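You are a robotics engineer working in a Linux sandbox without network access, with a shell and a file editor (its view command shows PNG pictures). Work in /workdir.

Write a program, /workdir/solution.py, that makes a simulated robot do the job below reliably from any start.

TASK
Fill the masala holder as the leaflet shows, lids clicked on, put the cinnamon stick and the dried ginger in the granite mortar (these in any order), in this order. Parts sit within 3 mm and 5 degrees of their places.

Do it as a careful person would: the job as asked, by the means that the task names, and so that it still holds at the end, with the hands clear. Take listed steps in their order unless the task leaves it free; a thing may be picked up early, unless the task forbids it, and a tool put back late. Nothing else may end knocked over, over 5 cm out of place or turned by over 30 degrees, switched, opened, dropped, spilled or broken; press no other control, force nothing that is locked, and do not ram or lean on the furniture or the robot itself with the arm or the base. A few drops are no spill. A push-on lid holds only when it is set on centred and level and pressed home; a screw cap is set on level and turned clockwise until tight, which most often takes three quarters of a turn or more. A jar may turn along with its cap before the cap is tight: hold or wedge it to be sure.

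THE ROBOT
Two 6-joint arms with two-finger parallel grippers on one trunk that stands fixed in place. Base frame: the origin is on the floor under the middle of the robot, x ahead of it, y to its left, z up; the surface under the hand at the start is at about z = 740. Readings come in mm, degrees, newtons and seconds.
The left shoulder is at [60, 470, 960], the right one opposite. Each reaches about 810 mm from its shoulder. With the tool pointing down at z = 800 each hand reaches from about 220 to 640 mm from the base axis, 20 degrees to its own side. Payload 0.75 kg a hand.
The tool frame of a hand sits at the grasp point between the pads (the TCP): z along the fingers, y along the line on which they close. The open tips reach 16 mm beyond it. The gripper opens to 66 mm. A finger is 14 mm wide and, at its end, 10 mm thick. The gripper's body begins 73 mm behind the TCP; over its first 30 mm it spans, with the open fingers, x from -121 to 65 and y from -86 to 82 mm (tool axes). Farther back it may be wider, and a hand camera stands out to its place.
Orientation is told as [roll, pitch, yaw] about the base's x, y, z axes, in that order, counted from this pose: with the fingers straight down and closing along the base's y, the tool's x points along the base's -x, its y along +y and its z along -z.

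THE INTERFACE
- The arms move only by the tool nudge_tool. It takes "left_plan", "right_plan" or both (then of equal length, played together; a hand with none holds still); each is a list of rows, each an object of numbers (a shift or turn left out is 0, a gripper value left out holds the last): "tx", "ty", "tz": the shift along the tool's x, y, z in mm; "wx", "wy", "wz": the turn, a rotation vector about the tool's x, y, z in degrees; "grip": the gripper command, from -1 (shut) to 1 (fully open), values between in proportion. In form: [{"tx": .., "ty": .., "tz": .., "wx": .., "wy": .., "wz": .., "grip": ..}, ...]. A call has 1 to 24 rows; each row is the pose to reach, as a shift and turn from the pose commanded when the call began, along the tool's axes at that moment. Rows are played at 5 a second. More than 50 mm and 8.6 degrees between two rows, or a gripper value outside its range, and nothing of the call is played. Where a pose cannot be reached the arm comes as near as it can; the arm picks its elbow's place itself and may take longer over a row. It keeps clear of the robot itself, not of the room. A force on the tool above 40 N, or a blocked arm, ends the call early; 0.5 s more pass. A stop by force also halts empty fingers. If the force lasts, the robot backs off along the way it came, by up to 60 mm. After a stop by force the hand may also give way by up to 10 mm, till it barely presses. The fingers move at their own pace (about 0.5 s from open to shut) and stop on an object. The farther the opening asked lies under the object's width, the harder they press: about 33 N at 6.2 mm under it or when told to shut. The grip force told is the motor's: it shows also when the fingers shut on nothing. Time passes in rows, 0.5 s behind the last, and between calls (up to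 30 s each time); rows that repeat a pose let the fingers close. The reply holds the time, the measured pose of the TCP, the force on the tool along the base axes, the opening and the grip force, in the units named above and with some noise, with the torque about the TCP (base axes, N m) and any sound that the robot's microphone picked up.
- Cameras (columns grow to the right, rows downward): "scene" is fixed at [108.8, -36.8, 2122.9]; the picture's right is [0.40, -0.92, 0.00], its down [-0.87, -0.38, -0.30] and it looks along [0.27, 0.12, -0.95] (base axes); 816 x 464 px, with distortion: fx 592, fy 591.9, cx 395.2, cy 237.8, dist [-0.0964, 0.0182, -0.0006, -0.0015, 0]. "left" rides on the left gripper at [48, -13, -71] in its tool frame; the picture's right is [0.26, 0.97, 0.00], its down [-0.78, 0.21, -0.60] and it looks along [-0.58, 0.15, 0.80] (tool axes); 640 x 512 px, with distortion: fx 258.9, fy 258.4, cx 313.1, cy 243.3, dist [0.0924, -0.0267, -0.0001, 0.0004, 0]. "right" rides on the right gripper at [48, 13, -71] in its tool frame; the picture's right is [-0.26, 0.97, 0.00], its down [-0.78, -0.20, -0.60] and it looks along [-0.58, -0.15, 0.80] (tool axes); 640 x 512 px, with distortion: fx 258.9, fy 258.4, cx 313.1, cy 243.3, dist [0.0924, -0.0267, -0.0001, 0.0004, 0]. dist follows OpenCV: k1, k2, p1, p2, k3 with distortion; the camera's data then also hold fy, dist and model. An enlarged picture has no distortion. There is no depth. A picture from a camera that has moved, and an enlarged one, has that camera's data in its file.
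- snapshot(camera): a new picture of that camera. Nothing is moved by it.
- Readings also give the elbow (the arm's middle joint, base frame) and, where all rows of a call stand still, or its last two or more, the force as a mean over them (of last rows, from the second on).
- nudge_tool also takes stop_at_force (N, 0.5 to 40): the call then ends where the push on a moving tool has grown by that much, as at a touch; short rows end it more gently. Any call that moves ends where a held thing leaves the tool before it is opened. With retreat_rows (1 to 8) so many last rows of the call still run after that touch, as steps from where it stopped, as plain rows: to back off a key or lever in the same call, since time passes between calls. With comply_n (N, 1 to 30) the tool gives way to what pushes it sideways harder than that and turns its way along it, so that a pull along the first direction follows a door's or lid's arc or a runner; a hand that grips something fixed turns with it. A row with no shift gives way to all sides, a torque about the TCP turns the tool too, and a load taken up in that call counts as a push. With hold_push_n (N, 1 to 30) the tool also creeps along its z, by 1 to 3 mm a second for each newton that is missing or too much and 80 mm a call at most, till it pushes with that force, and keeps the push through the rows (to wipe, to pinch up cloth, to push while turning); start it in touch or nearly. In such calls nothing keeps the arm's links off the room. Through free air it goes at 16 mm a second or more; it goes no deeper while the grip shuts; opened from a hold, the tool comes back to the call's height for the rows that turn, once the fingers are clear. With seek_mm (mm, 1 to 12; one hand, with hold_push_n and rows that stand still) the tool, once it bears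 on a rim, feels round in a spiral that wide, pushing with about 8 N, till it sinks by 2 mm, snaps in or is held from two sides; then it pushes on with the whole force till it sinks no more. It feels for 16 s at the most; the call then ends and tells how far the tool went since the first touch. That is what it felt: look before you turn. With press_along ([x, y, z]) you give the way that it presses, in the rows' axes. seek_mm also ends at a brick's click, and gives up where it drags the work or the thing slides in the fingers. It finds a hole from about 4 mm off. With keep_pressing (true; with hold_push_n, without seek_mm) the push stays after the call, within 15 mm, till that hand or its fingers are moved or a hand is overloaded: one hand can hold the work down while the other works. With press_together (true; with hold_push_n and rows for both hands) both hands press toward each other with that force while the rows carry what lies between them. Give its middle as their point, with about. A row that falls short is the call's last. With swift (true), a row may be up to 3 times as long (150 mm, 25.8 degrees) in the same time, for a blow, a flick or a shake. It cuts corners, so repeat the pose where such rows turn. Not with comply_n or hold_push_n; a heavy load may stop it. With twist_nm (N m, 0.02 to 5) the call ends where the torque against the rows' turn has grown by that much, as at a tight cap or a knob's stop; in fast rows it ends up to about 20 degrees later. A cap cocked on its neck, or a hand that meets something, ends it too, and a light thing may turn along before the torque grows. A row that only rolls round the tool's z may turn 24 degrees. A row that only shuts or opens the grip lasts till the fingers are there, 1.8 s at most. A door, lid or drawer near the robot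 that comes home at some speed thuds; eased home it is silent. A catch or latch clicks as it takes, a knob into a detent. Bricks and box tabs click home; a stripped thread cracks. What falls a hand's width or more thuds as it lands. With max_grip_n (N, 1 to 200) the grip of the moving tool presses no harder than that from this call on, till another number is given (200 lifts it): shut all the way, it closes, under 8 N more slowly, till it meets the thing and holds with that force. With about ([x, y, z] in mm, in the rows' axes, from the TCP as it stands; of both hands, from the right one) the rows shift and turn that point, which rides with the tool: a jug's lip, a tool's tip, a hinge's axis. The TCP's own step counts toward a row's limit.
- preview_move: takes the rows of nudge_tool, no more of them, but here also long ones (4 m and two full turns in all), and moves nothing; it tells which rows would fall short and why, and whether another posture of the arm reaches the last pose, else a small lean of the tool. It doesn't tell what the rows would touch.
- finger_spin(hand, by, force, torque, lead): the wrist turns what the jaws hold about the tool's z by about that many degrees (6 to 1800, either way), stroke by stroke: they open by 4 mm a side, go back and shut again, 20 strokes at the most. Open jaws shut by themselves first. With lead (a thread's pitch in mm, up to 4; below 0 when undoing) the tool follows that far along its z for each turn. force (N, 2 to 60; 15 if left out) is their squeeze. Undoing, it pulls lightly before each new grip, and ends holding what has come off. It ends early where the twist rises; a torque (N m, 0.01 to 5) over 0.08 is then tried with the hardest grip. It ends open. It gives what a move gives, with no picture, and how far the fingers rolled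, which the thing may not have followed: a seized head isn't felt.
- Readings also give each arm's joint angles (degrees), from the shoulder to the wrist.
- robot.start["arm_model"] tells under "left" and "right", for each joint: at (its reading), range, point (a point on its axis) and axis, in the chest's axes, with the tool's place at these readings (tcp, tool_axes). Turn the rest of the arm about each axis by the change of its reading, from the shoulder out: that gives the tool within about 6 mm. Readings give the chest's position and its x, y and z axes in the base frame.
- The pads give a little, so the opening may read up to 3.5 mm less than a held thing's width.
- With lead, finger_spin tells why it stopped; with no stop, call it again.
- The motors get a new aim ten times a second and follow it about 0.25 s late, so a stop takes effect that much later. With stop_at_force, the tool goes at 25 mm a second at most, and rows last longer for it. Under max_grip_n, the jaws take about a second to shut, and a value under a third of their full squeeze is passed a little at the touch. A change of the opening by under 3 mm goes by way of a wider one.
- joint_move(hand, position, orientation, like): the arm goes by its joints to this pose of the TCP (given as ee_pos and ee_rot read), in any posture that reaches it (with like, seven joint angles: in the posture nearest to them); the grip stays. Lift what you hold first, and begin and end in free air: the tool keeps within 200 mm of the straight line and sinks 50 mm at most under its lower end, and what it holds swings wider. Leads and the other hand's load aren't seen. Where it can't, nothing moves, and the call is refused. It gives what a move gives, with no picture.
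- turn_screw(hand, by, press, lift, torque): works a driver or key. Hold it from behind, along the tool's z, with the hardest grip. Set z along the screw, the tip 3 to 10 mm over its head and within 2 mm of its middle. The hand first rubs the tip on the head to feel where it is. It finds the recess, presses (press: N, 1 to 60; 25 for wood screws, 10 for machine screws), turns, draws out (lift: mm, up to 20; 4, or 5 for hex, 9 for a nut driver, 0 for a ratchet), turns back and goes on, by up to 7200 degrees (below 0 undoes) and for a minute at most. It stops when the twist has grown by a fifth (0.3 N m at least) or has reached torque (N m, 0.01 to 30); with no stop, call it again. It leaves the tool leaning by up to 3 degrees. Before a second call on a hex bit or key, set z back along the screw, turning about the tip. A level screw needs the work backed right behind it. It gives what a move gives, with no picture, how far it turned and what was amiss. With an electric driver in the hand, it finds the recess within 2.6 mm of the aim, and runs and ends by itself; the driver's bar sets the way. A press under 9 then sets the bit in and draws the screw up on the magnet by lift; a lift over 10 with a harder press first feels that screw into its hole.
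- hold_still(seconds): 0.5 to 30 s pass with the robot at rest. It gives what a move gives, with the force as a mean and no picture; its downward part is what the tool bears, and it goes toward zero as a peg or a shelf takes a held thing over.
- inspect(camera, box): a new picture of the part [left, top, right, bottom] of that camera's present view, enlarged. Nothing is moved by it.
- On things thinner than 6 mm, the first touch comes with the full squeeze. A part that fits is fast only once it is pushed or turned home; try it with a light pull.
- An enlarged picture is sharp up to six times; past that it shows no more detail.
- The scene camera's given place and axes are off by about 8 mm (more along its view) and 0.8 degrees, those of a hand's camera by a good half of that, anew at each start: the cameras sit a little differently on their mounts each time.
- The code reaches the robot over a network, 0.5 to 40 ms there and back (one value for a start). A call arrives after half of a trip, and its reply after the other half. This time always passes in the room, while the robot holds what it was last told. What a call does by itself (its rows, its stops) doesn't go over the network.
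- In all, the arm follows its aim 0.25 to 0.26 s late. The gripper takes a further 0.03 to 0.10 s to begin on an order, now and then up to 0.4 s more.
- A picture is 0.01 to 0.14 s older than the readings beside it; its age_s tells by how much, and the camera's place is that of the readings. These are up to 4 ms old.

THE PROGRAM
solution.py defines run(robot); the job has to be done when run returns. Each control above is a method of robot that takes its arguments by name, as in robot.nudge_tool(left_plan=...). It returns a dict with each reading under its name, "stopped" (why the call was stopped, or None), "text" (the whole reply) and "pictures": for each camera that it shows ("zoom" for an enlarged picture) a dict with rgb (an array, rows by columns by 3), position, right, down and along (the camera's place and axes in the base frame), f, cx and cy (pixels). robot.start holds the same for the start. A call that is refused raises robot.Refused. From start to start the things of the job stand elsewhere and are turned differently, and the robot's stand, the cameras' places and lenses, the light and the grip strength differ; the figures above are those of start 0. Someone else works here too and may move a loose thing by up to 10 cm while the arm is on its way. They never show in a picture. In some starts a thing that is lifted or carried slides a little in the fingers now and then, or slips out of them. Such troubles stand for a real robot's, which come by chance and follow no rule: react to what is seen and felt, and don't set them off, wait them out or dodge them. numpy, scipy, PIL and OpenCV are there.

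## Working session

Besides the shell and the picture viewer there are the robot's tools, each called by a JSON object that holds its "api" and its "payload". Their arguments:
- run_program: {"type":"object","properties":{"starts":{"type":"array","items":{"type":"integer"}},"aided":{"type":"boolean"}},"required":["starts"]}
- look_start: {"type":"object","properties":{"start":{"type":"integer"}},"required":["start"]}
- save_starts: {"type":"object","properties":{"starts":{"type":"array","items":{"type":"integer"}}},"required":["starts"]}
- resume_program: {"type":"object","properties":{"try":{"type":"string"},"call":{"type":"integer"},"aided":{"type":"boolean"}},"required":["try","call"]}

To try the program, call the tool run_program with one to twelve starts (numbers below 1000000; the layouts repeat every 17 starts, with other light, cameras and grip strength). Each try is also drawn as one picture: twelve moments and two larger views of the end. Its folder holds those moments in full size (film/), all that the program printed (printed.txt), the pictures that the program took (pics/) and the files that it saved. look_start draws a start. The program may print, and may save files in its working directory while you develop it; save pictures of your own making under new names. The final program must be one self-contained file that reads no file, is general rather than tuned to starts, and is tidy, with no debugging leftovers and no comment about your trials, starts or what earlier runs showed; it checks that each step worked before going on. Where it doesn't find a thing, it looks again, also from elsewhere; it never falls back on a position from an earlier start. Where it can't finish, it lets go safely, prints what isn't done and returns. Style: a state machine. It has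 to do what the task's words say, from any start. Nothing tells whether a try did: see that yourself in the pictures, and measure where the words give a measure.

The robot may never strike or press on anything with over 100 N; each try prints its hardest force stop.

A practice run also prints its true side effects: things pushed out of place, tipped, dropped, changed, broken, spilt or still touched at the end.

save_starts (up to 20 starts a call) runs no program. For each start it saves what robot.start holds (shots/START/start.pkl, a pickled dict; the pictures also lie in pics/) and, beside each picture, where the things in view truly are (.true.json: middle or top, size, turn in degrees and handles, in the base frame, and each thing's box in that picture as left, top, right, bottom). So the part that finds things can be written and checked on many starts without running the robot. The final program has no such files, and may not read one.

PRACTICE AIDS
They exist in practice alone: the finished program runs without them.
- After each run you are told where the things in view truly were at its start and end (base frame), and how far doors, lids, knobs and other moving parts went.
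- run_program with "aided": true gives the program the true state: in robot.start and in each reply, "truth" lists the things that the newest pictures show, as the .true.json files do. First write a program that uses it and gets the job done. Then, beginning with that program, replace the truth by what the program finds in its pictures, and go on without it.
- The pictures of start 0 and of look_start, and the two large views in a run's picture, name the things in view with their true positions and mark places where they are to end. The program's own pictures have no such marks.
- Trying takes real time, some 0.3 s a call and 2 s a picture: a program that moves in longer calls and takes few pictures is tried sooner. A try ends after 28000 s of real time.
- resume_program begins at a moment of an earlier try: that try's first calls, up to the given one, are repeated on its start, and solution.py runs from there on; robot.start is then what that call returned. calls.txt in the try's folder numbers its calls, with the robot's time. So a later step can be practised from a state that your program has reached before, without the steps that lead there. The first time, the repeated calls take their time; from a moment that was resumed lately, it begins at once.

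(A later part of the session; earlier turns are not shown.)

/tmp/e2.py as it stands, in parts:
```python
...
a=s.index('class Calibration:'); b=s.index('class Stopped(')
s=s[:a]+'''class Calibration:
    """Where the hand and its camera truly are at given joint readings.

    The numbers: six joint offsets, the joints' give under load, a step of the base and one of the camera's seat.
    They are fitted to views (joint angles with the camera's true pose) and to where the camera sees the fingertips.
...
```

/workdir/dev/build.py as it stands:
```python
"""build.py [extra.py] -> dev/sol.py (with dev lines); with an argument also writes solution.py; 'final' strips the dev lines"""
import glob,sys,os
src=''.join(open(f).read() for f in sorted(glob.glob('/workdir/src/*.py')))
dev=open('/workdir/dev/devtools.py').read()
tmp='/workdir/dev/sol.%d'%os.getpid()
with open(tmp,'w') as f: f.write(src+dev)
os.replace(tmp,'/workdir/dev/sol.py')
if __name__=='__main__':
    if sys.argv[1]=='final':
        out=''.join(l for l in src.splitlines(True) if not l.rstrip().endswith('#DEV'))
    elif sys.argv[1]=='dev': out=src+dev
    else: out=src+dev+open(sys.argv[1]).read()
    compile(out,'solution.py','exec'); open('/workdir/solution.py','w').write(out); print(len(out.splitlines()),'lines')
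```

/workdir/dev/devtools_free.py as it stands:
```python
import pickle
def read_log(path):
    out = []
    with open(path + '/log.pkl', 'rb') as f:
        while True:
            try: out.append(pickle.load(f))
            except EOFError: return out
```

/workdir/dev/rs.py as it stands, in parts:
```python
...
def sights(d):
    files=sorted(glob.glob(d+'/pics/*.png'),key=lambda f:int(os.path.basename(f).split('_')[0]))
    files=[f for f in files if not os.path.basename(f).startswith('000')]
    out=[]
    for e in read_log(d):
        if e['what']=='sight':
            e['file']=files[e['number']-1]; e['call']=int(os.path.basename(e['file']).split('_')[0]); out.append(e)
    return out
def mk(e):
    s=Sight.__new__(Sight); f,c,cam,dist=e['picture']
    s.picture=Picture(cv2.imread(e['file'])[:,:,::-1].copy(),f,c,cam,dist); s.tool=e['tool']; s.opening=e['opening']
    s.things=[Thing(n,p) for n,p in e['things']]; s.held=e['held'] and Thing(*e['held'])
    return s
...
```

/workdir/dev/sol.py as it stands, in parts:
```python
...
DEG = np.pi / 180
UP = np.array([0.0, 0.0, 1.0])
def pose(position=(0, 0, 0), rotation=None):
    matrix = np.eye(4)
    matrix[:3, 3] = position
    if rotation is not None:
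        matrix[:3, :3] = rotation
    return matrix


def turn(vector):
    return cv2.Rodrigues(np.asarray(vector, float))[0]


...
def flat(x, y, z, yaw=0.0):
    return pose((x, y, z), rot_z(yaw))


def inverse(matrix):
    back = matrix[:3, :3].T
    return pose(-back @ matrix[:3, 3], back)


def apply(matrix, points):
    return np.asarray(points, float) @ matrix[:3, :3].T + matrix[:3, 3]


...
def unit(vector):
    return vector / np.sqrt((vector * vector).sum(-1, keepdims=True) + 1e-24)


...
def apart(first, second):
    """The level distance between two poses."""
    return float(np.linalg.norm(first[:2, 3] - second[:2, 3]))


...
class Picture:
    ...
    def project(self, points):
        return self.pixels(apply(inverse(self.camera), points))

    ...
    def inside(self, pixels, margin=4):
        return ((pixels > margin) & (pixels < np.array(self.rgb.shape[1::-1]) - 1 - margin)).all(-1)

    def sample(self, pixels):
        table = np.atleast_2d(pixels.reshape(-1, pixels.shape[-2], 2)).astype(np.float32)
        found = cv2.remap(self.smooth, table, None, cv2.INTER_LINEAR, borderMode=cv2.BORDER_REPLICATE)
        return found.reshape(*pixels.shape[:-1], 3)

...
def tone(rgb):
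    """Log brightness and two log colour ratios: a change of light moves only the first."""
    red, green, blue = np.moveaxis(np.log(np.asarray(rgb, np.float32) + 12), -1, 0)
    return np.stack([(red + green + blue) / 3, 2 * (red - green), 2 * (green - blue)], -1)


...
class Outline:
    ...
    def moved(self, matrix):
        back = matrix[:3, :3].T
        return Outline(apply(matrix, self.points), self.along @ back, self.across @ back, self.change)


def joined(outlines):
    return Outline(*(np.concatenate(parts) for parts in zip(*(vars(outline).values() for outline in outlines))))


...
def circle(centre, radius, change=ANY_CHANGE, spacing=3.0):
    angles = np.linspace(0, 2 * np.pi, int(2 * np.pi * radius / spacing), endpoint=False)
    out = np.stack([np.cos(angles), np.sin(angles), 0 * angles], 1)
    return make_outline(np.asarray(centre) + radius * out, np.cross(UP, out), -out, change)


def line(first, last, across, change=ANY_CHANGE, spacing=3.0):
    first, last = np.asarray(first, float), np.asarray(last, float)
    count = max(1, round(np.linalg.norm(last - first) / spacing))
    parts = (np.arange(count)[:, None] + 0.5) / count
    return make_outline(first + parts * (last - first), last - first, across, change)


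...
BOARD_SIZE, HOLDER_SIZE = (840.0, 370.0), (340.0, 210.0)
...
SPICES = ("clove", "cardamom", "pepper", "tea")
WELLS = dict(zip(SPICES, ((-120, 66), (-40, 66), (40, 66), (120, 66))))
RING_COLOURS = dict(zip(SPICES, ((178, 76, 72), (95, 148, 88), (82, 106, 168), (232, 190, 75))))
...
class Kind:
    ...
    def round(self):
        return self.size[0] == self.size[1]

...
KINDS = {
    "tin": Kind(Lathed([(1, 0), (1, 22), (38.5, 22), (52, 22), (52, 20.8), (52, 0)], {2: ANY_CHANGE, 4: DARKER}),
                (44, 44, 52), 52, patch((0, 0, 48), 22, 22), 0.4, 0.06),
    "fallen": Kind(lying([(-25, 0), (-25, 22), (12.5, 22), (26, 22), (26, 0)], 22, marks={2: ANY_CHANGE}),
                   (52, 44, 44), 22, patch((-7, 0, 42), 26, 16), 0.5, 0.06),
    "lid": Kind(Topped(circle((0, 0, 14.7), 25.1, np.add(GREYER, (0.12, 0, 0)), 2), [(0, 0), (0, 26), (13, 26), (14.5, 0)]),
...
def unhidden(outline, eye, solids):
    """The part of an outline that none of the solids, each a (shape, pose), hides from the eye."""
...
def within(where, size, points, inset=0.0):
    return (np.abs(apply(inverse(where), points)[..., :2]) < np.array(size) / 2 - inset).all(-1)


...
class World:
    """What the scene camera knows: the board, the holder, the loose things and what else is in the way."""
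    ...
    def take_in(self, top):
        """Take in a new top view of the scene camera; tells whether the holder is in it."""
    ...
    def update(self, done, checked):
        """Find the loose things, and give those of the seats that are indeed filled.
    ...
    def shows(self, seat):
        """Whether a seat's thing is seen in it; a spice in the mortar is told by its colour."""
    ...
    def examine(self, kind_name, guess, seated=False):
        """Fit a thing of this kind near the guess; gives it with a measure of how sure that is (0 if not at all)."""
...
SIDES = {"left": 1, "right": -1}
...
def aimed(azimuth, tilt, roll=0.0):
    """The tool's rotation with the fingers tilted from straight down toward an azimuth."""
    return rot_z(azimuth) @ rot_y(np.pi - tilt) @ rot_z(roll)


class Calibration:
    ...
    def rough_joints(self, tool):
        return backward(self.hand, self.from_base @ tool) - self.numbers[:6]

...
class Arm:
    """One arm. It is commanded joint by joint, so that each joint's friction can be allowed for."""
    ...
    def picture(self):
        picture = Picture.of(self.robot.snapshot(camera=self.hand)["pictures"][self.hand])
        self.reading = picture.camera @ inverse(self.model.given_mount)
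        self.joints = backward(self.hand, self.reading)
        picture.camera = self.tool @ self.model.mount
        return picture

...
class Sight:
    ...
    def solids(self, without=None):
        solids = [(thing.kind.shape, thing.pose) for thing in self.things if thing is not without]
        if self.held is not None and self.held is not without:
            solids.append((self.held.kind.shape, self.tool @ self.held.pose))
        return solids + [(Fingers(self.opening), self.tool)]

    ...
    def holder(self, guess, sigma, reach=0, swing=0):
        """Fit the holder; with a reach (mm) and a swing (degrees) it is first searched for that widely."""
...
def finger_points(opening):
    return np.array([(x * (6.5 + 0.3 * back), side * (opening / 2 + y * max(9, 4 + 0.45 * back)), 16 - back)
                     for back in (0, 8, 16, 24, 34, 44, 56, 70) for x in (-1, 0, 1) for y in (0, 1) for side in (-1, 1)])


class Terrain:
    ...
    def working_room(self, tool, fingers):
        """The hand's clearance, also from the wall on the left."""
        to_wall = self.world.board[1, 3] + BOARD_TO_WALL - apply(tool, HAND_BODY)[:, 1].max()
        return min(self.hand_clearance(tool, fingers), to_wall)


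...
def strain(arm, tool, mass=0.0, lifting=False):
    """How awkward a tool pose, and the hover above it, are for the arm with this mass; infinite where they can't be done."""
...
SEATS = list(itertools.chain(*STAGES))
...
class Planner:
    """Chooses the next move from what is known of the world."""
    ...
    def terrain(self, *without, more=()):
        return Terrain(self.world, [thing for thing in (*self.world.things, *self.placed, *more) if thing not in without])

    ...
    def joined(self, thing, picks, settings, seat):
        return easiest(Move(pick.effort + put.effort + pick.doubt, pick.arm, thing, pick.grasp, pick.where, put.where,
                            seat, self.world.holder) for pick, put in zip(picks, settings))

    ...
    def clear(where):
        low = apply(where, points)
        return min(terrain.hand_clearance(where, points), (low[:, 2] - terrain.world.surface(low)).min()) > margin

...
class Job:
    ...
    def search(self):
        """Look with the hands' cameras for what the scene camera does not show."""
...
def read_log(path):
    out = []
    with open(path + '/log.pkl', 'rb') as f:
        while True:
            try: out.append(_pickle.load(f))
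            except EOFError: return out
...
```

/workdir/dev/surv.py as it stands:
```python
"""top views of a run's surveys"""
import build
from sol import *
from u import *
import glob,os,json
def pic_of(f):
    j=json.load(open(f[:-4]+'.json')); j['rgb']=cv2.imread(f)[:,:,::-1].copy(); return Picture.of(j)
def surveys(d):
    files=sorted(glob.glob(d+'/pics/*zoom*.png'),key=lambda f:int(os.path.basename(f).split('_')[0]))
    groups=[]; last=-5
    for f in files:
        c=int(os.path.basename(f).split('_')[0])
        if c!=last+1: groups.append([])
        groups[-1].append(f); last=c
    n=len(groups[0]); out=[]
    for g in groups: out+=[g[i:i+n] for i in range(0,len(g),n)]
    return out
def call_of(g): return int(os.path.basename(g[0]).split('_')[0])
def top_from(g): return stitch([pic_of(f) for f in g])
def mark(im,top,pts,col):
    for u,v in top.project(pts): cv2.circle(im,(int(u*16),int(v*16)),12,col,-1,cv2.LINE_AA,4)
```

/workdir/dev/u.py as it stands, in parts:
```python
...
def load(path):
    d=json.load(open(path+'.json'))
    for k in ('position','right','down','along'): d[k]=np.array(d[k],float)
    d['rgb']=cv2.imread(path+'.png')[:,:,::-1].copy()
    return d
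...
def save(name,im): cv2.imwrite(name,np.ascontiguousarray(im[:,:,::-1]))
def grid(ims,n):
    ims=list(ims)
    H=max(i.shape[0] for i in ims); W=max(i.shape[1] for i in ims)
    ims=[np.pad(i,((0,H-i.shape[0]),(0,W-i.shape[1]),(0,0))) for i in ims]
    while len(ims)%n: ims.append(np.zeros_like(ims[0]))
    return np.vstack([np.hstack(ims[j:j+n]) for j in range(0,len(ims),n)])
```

```bash
cd /workdir; cat > /tmp/a.py <<'E'
from surv import *
import sol
from devtools_free import read_log
for n in (35,44,45,49,50,51,59):
    d='runs/021_start%d'%n
    S=surveys(d); w=World(); w.take_in(top_from(S[0]))
    sol.SPY=True; L=[]; sol.keep=lambda **k:L.append(k)
    out=[]
    for spice,xy in WELLS.items():
        for kn,z in (('tin',-12),('tin',-52),('lid',-14.7),('lid',-26)):
            t,sure=w.examine(kn,w.holder@flat(*xy,z),seated=True); e=L[-1]
            if sure>0: out.append('%s/%s%d:%s %.2f'%(spice[:3],kn,z,t.name[:3],sure))
    for seat in SEATS[8:11]:
        t,sure=w.examine(seat.kind_name,w.holder@seat.pose,seated=True)
        if sure>0: out.append('%s %.2f'%(seat.name,sure))
    L.clear(); w.update([],set())
    fp=[e for e in L if e['what']=='examine' and within(w.holder,HOLDER_SIZE,e['pose'][:3,3]) and e['unlike']<4.3 and e['support']>KINDS[e['kind']].least_support]
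    print(n,'empty:',out,'scan:',['%s %.2f'%(e['name'],(e['support']+e['weakest'])/2/(1+(e['unlike']/4)**2)) for e in fp])
    R=[e for e in read_log(d) if e['what']=='examine' and e['seated']]
    for kn in ('tin','mortar','pestle','scoop'):
        v=[(e['support']+e['weakest'])/2/(1+(e['unlike']/4)**2) for e in R if e['kind']==kn]
        if v: print('     seated',kn,'%.2f %.2f'%(min(v),np.median(v)),end='')
    print()
E
./py /tmp/a.py
```

```text
35 empty: ['clo/tin-52:tea 0.24', 'pep/tin-52:tea 0.27', 'tea/tin-52:tea 0.22'] scan: ['tea 0.51', 'tea 0.36', 'tea 0.31', 'tea 0.34', 'cinnamon 0.25', 'cinnamon 0.28', 'cinnamon 0.27', 'cinnamon 0.27', 'cinnamon 0.29', 'cinnamon 0.40']
     seated tin 0.59 0.68     seated mortar 0.62 0.62     seated pestle 0.63 0.65     seated scoop 0.79 0.81
44 empty: ['clo/tin-52:tea 0.24', 'car/tin-52:tea 0.24', 'pep/tin-12:clo 0.15', 'pep/tin-52:tea 0.31', 'tea/tin-52:tea 0.26'] scan: ['tea 0.37', 'tea 0.33', 'tea 0.34', 'tea 0.40', 'ginger 0.15', 'ginger 0.16', 'ginger 0.17']
     seated tin 0.66 0.75     seated mortar 0.67 0.68
45 empty: ['clo/tin-12:clo 0.16', 'clo/tin-52:tea 0.24', 'car/tin-52:clo 0.17', 'pep/tin-12:clo 0.17', 'pep/tin-52:clo 0.24', 'tea/tin-52:tea 0.19'] scan: ['tea 0.36', 'clove 0.30', 'clove 0.30', 'cinnamon 0.28', 'cinnamon 0.31', 'cinnamon 0.33', 'cinnamon 0.28', 'cinnamon 0.44', 'cinnamon 0.31', 'cinnamon 0.31', 'cinnamon 0.26', 'cinnamon 0.43', 'cinnamon 0.31', 'ginger 0.19', 'ginger 0.19', 'ginger 0.19', 'ginger 0.19']
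     seated tin 0.59 0.63     seated mortar 0.66 0.67     seated pestle 0.73 0.74     seated scoop 0.43 0.43
49 empty: ['clo/tin-52:tea 0.29', 'car/tin-52:tea 0.20', 'pep/tin-12:clo 0.20', 'pep/tin-52:tea 0.29', 'tea/tin-12:clo 0.18', 'tea/tin-52:tea 0.31'] scan: ['tea 0.43', 'tea 0.47', 'tea 0.36', 'tea 0.43', 'cinnamon 0.30', 'cinnamon 0.42', 'cinnamon 0.36', 'ginger 0.21', 'ginger 0.20', 'ginger 0.20', 'ginger 0.20']
     seated tin 0.71 0.74     seated mortar 0.59 0.60     seated pestle 0.55 0.56     seated scoop 0.88 0.89
50 empty: ['clo/tin-52:tea 0.24', 'car/tin-52:tea 0.19', 'pep/tin-12:clo 0.24', 'pep/tin-52:tea 0.29', 'tea/tin-52:tea 0.18'] scan: ['tea 0.38', 'tea 0.38', 'tea 0.35', 'tea 0.47', 'cinnamon 0.30', 'ginger 0.17', 'ginger 0.15', 'ginger 0.16']
     seated tin 0.47 0.63     seated mortar 0.53 0.53     seated pestle 0.52 0.53
51 empty: ['clo/tin-12:clo 0.21', 'clo/tin-52:tea 0.33', 'car/tin-52:tea 0.24', 'pep/tin-52:tea 0.34', 'tea/tin-12:clo 0.24', 'tea/tin-52:tea 0.44'] scan: ['tea 0.35', 'tea 0.49', 'tea 0.60', 'tea 0.54', 'cinnamon 0.26', 'cinnamon 0.24', 'cinnamon 0.33', 'cinnamon 0.28', 'cinnamon 0.48', 'cinnamon 0.46', 'cinnamon 0.28']
     seated tin 0.70 0.75     seated mortar 0.62 0.63     seated pestle 0.64 0.66     seated scoop 0.69 0.74
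59 empty: ['clo/tin-52:tea 0.25', 'pep/tin-12:clo 0.25', 'pep/tin-52:tea 0.32', 'tea/tin-52:tea 0.28'] scan: ['tea 0.32', 'tea 0.33', 'tea 0.38', 'tea 0.41', 'cinnamon 0.34', 'cinnamon 0.31', 'cinnamon 0.40', 'ginger 0.19', 'ginger 0.20', 'ginger 0.20', 'ginger 0.18', 'ginger 0.18']
     seated tin 0.67 0.74     seated mortar 0.60 0.61     seated pestle 0.48 0.53     seated scoop 0.77 0.81
```

```bash
cd /workdir; cat > /tmp/a.py <<'E'
from u import *
ims=[]
for f in ('shots/205/pics/000_left.png','shots/205/pics/000_right.png','shots/205/pics/000_scene.png'):
    im=cv2.imread(f)[:,:,::-1].copy()
    if 'scene' not in f:
        for r in (100,150,200,250,300): cv2.line(im,(0,r),(640,r),(255,255,0),1)
    ims.append(im)
save('/tmp/m.png',grid(ims,3))
E
./py /tmp/a.py
```

```text
(no output)
```

View /tmp/m.png

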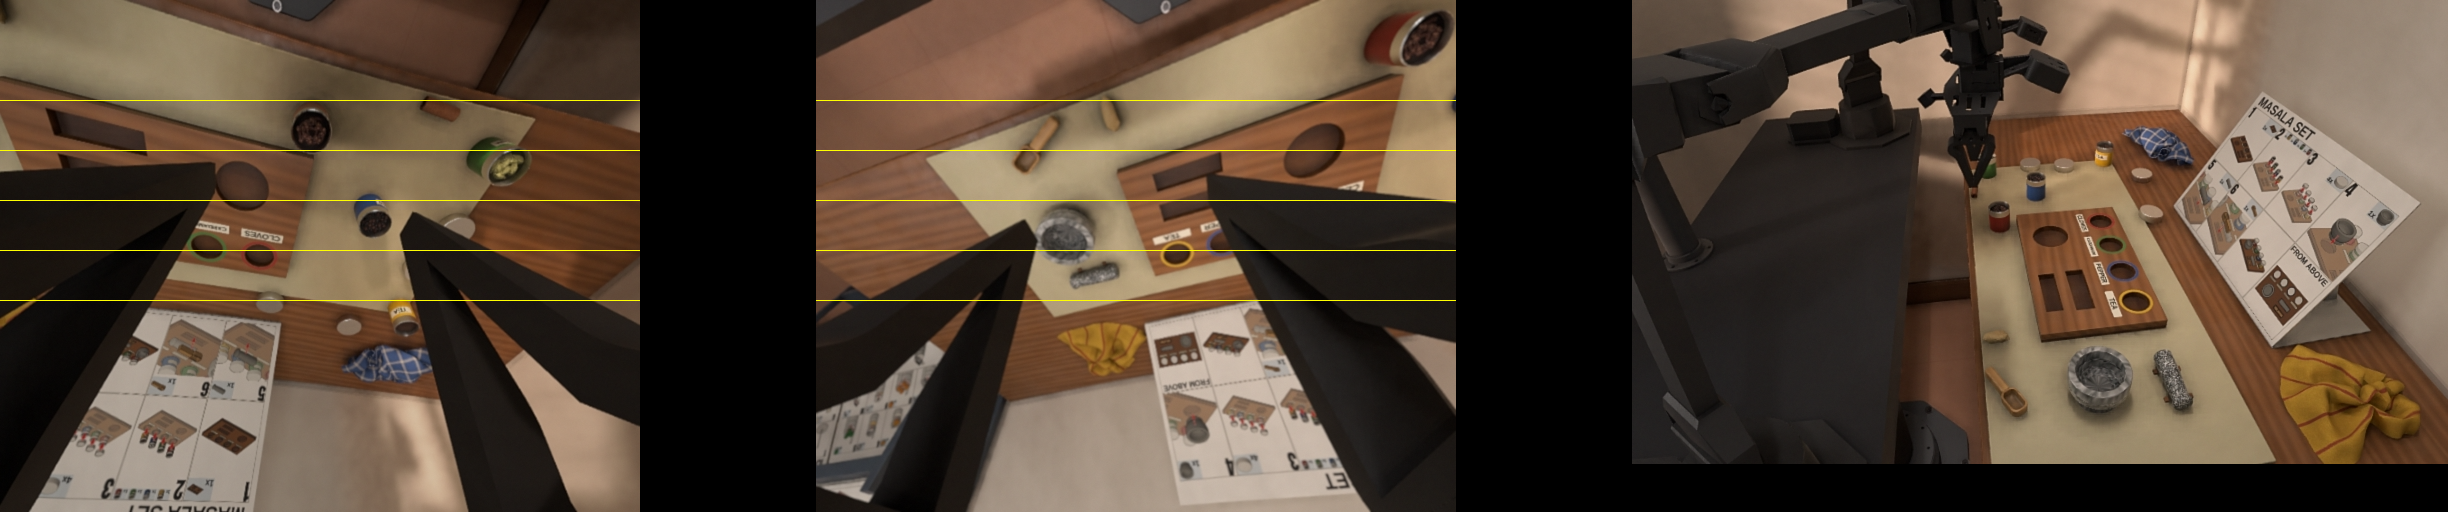

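```bash
cd /workdir; cat dev/t_plan.py; cat > /tmp/a.py <<'E'
from surv import *
import sol, pickle
class R: pass
r=R(); r.start=pickle.load(open('shots/10/start.pkl','rb'))
arms=[Arm(r,h) for h in SIDES]
d='runs/021_start44'
S=surveys(d); w=World(); w.take_in(top_from(S[0])); w.update([],set())
w.take_in(top_from(S[-9])); done=w.update(SEATS[:9],set(SEATS[:9]))
print(len(done),[(t.name,t.pose[:2,3].round()) for t in w.things], w.holder[:2,3])
for xy in ((513.5,-27),(519,-20),(525,-15)):
  w.holder=flat(*xy,766,2.5*DEG); P=Planner(arms,w,done); T=P.terrain(*w.things); seat=SEATS[9]
  for short in (0,6,24):
    out=[]
    for tilt in (24,35,42,48,54):
        rot=aimed(0,tilt*DEG); depth=16-(14.5-10.5-6*np.sin(tilt*DEG))/np.cos(tilt*DEG)
        g=pose(np.array([-3-short,0,14.5])-depth*rot[:,2],rot); tool=w.holder@seat.pose@g
        j=arms[1].model.rough_joints(tool)
        out.append('t%d q2 %.0f q3 %.0f q5 %.0f st %.1f cl %.0f'%(tilt,*j[[1,2,4]]/DEG,strain(arms[1],tool,.15),T.working_room(tool,finger_points(34))))
    print(xy,short,' | '.join(out))
for eye in ((250,200,1280),(250,240,1280),(280,240,1260),(300,220,1230)):
  for arm in arms[:1]:
    for pitch in (30,51,72):
        p=pitch*DEG
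        cam=pose(np.array(eye)*[1,arm.side,1],turn(np.array([-12*DEG*arm.side,0,0]))@np.array([[0,1,0],[np.cos(p),0,np.sin(p)],[np.sin(p),0,-np.cos(p)]]).T)
        tool=cam@inverse(arm.model.mount)
        print(eye,pitch,cam[:3,2].round(2),(arm.model.rough_joints(tool)/DEG).round(),'%.1f'%strain(arm,tool))
E
./py /tmp/a.py
```

```text
from tops import *
import time,sys,os,copy
class FakeArm:
    def __init__(s,h): s.hand=h; s.model=Calibration(h,np.eye(4)); s.side=SIDES[h]; s.mishaps=[]
if os.path.exists('/workdir/dev/worlds.pkl'): W=pickle.load(open('/workdir/dev/worlds.pkl','rb'))
else:
    W={}
    for s in range(17):
        top,T=top_of(s); w=World(); w.take_in(top); w.update([],set()); w.top=None; W[s]=w
    pickle.dump(W,open('/workdir/dev/worlds.pkl','wb'))
arms=[FakeArm(h) for h in SIDES]
def simulate(w):
    w.first_holder=w.holder; done=[]; out=[]
    for _ in range(40):
        P=Planner(arms,w,done)
        if not P.due: break
        pull=P.pull() if not done else None
        m=P.room_for(pull) if pull else P.next_move()
        if pull and not m:
            out.append('PULL %s %s -> %s awk %.0f>%.0f'%(pull.arm.hand,(pull.end-pull.start)[:2,3].round(),(as_step(inverse(w.holder)@pull.holder)/spread(1,1))[[0,1,5]].round(),P.awkwardness(w.holder),P.awkwardness(pull.holder))); w.holder=pull.holder; continue
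        if m is None:
            out.append('NONE:'+','.join(x.name+' %.1f'%least(P.settings(x,P.terrain())) for x in P.due)+str([(t.pose[:3,3].round().tolist(),float(least(P.picks(t,P.terrain(t))))) for t in w.things if t.name in [x.name for x in P.due]])); done+=P.due; w.things=[t for t in w.things if t.name not in [x.name for x in P.due]]; continue
        tilt=np.arcsin(-m.grasp[2,0])/DEG
        out.append('%s%s %s%.0f/%.0f'%('' if m.seat else '>',m.thing.name[:3],m.arm.hand[0].upper(),tilt,m.effort))
        m.thing.pose=m.end if m.seat else levelled(m.end,746)
        if m.seat: done.append(m.seat); w.things.remove(m.thing)
    return out
if __name__=='__main__':
  for s in map(int,sys.argv[1:]):
    t0=time.time(); out=simulate(copy.deepcopy(W[s]))
    print(s,'%.0fs'%(time.time()-t0),'|'.join(out),flush=True)
9 [('pestle', array([ 567., -264.])), ('scoop', array([ 451., -345.])), ('cinnamon', array([346., 171.])), ('ginger', array([ 393., -225.]))] [519.22 -19.78]
(513.5, -27) 0 t24 q2 78 q3 11 q5 73 st inf cl 5 | t35 q2 64 q3 44 q5 50 st 1.8 cl 1 | t42 q2 62 q3 52 q5 43 st 1.6 cl -4 | t48 q2 61 q3 58 q5 40 st 1.9 cl -5 | t54 q2 61 q3 62 q5 39 st 2.5 cl -13
(513.5, -27) 6 t24 q2 74 q3 21 q5 68 st inf cl 5 | t35 q2 63 q3 47 q5 49 st 1.5 cl -0 | t42 q2 60 q3 55 q5 42 st 1.5 cl -4 | t48 q2 60 q3 60 q5 39 st 1.9 cl -8 | t54 q2 60 q3 63 q5 39 st 2.5 cl -13
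(513.5, -27) 24 t24 q2 66 q3 37 q5 60 st 2.2 cl 5 | t35 q2 59 q3 54 q5 46 st 1.1 cl -0 | t42 q2 58 q3 61 q5 41 st 1.4 cl -7 | t48 q2 57 q3 65 q5 39 st 1.8 cl -16 | t54 q2 57 q3 68 q5 40 st 2.4 cl -19
(519, -20) 0 t24 q2 78 q3 11 q5 73 st inf cl 5 | t35 q2 67 q3 37 q5 53 st 4.0 cl 1 | t42 q2 64 q3 47 q5 45 st 2.1 cl -4 | t48 q2 63 q3 53 q5 41 st 2.2 cl -5 | t54 q2 62 q3 57 q5 40 st 2.6 cl -13
(519, -20) 6 t24 q2 78 q3 11 q5 73 st inf cl 5 | t35 q2 66 q3 41 q5 51 st 2.5 cl -0 | t42 q2 63 q3 50 q5 44 st 1.8 cl -4 | t48 q2 62 q3 55 q5 41 st 2.0 cl -8 | t54 q2 62 q3 59 q5 40 st 2.5 cl -13
(519, -20) 24 t24 q2 70 q3 28 q5 65 st inf cl 5 | t35 q2 62 q3 49 q5 48 st 1.4 cl -0 | t42 q2 60 q3 56 q5 43 st 1.5 cl -7 | t48 q2 59 q3 61 q5 40 st 1.9 cl -16 | t54 q2 59 q3 65 q5 40 st 2.4 cl -19
(525, -15) 0 t24 q2 78 q3 11 q5 73 st inf cl 5 | t35 q2 71 q3 30 q5 56 st inf cl 1 | t42 q2 66 q3 42 q5 47 st 3.3 cl -4 | t48 q2 65 q3 49 q5 42 st 2.7 cl -5 | t54 q2 64 q3 54 q5 41 st 3.0 cl -13
(525, -15) 6 t24 q2 78 q3 11 q5 73 st inf cl 5 | t35 q2 69 q3 34 q5 54 st 7.4 cl -0 | t42 q2 65 q3 45 q5 46 st 2.4 cl -4 | t48 q2 64 q3 51 q5 42 st 2.3 cl -8 | t54 q2 63 q3 56 q5 40 st 2.8 cl -13
(525, -15) 24 t24 q2 78 q3 11 q5 73 st inf cl 5 | t35 q2 64 q3 44 q5 50 st 1.8 cl -0 | t42 q2 62 q3 52 q5 44 st 1.6 cl -7 | t48 q2 61 q3 58 q5 41 st 1.9 cl -16 | t54 q2 61 q3 61 q5 41 st 2.5 cl -19
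(250, 200, 1280) 30 [ 0.5  -0.18 -0.85] [-44.   6.  54. -15. 115. -35.] inf
(250, 200, 1280) 51 [ 0.78 -0.13 -0.62] [-50.   0.  59.   4. 103. -35.] inf
(250, 200, 1280) 72 [ 0.95 -0.06 -0.3 ] [-57.  -6.  67.  23.  89. -40.] 0.8
(250, 240, 1280) 30 [ 0.5  -0.18 -0.85] [-39.   0.  62. -15. 115. -30.] inf
(250, 240, 1280) 51 [ 0.78 -0.13 -0.62] [-44.  -6.  66.   2. 101. -30.] inf
(250, 240, 1280) 72 [ 0.95 -0.06 -0.3 ] [-53. -13.  74.  21.  88. -36.] 0.4
(280, 240, 1260) 30 [ 0.5  -0.18 -0.85] [-36.   3.  62. -15. 112. -26.] inf
(280, 240, 1260) 51 [ 0.78 -0.13 -0.62] [-41.  -4.  68.   1.  97. -27.] 1.8
(280, 240, 1260) 72 [ 0.95 -0.06 -0.3 ] [-48. -11.  76.  18.  82. -34.] 0.3
(300, 220, 1230) 30 [ 0.5  -0.18 -0.85] [-37.   7.  64. -14. 107. -25.] inf
(300, 220, 1230) 51 [ 0.78 -0.13 -0.62] [-41.  -1.  70.   1.  92. -28.] 0.5
(300, 220, 1230) 72 [ 0.95 -0.06 -0.3 ] [-47.  -8.  79.  19.  76. -35.] 0.3
```

```bash
cd /workdir; cat > dev/st_insert.py <<'E'
"""st_insert.py glob.. : insertion statistics"""
import sys,glob,re,collections,numpy as np
R=collections.defaultdict(list)
def vec(l): return np.array(re.search(r'\[([^\]]*)\]',l).group(1).split(),float)
for g in sys.argv[1:]:
  for d in sorted(glob.glob('runs/'+g)):
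    name=None; cur=None
    for l in open(d+'/out.txt'):
        m=re.match(r'\s+(\w+) (left|right) to ',l)
        if m: name=m.group(1); name='tin' if name in('clove','cardamom','pepper','tea') else name
        if l.strip().endswith(' insert'): cur=dict(run=d[5:],feel=0); R[name].append(cur)
        elif cur is not None:
            s=l.strip()
            if s.startswith('trimmed'): cur['t']=vec(l)
            elif s.startswith('entered'): cur['e']=vec(l)
            elif s.startswith('feel'): cur['feel']+=1
            elif re.match(r'[\d.]+ \w+$',s): cur['next']=s.split()[1]; cur=None
for k,v in R.items():
    v=[x for x in v if 'e' in x]
    f=np.array([x['feel'] for x in v]); t=np.array([x['t'] for x in v]); e=np.array([x['e'] for x in v])
    print(k,len(v),'feel0 %d 1-2 %d 3-8 %d more %d'%((f==0).sum(),((f>0)&(f<3)).sum(),((f>2)&(f<9)).sum(),(f>8).sum()),'fail',[x['run'] for x in v if x.get('next') not in('press','release')],
      'trim z %.1f+-%.1f xy %.1f'%(t[:,2].mean(),t[:,2].std(),np.hypot(*t[:,:2].T).mean()),'drift ok %.1f'%np.hypot(*(e-t)[f==0,:2].T).mean())
E
./py dev/st_insert.py '019*' '021*'; cat > /tmp/a.py <<'E'
from surv import *
import sol
for n in (35,45,49,51,59):
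    S=surveys('runs/021_start%d'%n); w=World(); w.take_in(top_from(S[0]))
    L=[]; sol.note=lambda *a:L.append(a[-1])
    for g in S[-3:]:
        w.take_in(top_from(g)); [w.shows(s) for s in SEATS[-2:]]
    print(n,[int(x) for x in L])
E
./py /tmp/a.py
```

```text
tin 47 feel0 39 1-2 7 3-8 0 more 1 fail [] trim z 16.4+-2.1 xy 0.5 drift ok 0.9
lid 40 feel0 23 1-2 17 3-8 0 more 0 fail [] trim z 15.2+-1.9 xy 0.5 drift ok 1.3
mortar 13 feel0 8 1-2 4 3-8 1 more 0 fail ['019_start58', '021_start44'] trim z 18.3+-3.3 xy 0.6 drift ok 1.0
pestle 10 feel0 10 1-2 0 3-8 0 more 0 fail [] trim z 12.1+-2.5 xy 0.7 drift ok 1.2
scoop 8 feel0 2 1-2 1 3-8 5 more 0 fail [] trim z 15.2+-1.0 xy 0.6 drift ok 0.3
35 [0, 0, 0, 622, 602, 182]
45 [0, 0, 412, 0, 9, 670]
49 [533, 0, 533, 0, 127, 662]
51 [0, 0, 508, 0, 20, 666]
59 [0, 0, 0, 579, 573, 300]
```

```bash
cd /workdir; cat > /tmp/a.py <<'E'
from rs import *
for n in (35,44,45,49,50,51,56,59):
    S=sights('runs/021_start%d'%n); out=[]
    for e in S:
        if e['held']: continue
        tins=[(nm,p) for nm,p in e['things'] if nm in SPICES and p[2,3]<750 and np.linalg.norm(apply(inverse(e['tool']),p[:3,3]+35*UP))<100]
        if not tins or e['opening']<60: continue
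        nm,p=min(tins,key=lambda t:apart(t[1],e['tool'])); s=mk(e)
        eye=s.picture.camera[:3,3]
        wall=joined([circle((0,0,z),22) for z in range(6,36,3)]).moved(p)
        wall=wall[(unit(eye-wall.points)*wall.across).sum(1)<-0.15]
        wall=unhidden(wall,eye,s.solids([t for t in s.things if t.pose is p or np.allclose(t.pose,p)][0]))
        px=s.picture.project(wall.points); px=px[s.picture.inside(px)]
        if len(px)<5: out.append(nm[:3]+' none'); continue
        t=tone(s.picture.sample(px)); sat=np.hypot(t[:,1]-.15,t[:,2]-.25)>0.6
        out.append('%s %d/%d %s'%(nm[:3],sat.sum(),len(t),np.median(t[sat],0)[1:].round(1) if sat.any() else ''))
    print(n,' | '.join(out))
print({k:tone(v).round(1) for k,v in RING_COLOURS.items()})
E
./py /tmp/a.py
```

```text
35 car 103/150 [-0.4  0.9] | car 102/148 [-0.4  1. ] | pep 15/73 [-0.1 -0.4] | pep 36/86 [-0.1 -0.4] | pep 104/142 [-0.2 -0.5] | pep 109/140 [-0.3 -0.5] | clo 101/128 [1.  0.4] | clo 110/135 [1.1 0.4] | tea 66/110 [0.4 1.3] | tea 70/119 [0.4 1.4] | tea 77/107 [0.4 1.4] | tea 75/105 [0.4 1.3]
44 tea 70/74 [0.7 2.4] | tea 146/154 [0.6 2.5] | pep 4/148 [-0.2 -0.3] | pep 12/143 [-0.2 -0.3] | car 74/150 [-0.4  1. ] | car 76/148 [-0.3  1. ] | clo 119/119 [1.1 0.5] | clo 121/121 [1.1 0.5]
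45 tea 65/70 [0.6 1.9] | pep 25/62 [-0.1 -0.4] | pep 55/112 [-0.1 -0.4] | car 0/134  | car 0/23  | car 69/135 [-0.2  0.9] | car 83/140 [-0.3  1. ] | tea 86/134 [0.6 1.5] | tea 99/147 [0.6 1.7] | tea 105/107 [0.5 1.4] | tea 112/112 [0.5 1.5] | clo 91/91 [1.  0.5] | clo 100/100 [1.  0.5] | clo 92/96 [1.  0.5] | clo 96/100 [1.  0.5]
49 car 81/145 [-0.2  1. ] | car 77/143 [-0.2  1. ] | pep 14/96 [-0.1 -0.3] | pep 18/99 [-0.1 -0.3] | pep 12/114 [-0.1 -0.3] | pep 22/119 [-0.1 -0.3] | clo 43/104 [0.8 0.5] | clo 55/110 [0.8 0.5] | tea 97/97 [0.5 1.6] | tea 101/101 [0.5 1.6] | tea 74/76 [0.5 1.1] | tea 91/91 [0.5 1.2]
50 pep 35/142 [-0.1 -0.4] | pep 68/146 [-0.2 -0.4] | tea 162/164 [0.5 1.7] | tea 168/168 [0.5 1.8] | car 0/96  | car 1/104 [-0.2  0.8] | clo 36/111 [0.9 0.6] | clo 47/112 [0.8 0.5]
51 pep 54/104 [-0.2 -0.4] | pep 85/137 [-0.3 -0.5] | tea 120/141 [0.6 1.9] | tea 128/150 [0.6 1.9] | car 117/117 [-0.3  1.1] | car 122/122 [-0.3  1.1] | clo 35/97 [0.9 0.5] | clo 39/100 [0.8 0.5]
56 tea 67/67 [0.5 1.5] | tea 80/80 [0.6 1.6] | pep 150/150 [1.7 0.6] | pep 150/150 [1.7 0.6] | car 105/105 [-0.2  1.1] | car 108/108 [-0.2  1.1]
59 tea 1/9 [0.6 1.1] | tea 6/9 [0.6 2.1] | tea 11/20 [0.5 1.6] | car 20/26 [-0.2  1.3] | car 99/114 [-0.4  1.3] | clo 58/130 [1.  0.5] | clo 70/135 [1.1 0.4] | pep 18/66 [ 0.  -0.4] | pep 32/72 [-0.  -0.4] | pep 0/146  | pep 0/156  | pep 118/140 [-0.2 -0.5] | pep 125/150 [-0.2 -0.6] | tea 102/103 [0.5 1.5] | tea 110/110 [0.5 1.5]
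{'clove': array([4.7, 1.5, 0.1], dtype=float32), 'cardamom': array([ 4.8, -0.8,  0.9], dtype=float32), 'pepper': array([ 4.8, -0.5, -0.8], dtype=float32), 'tea': array([5.1, 0.4, 1.7], dtype=float32)}
```

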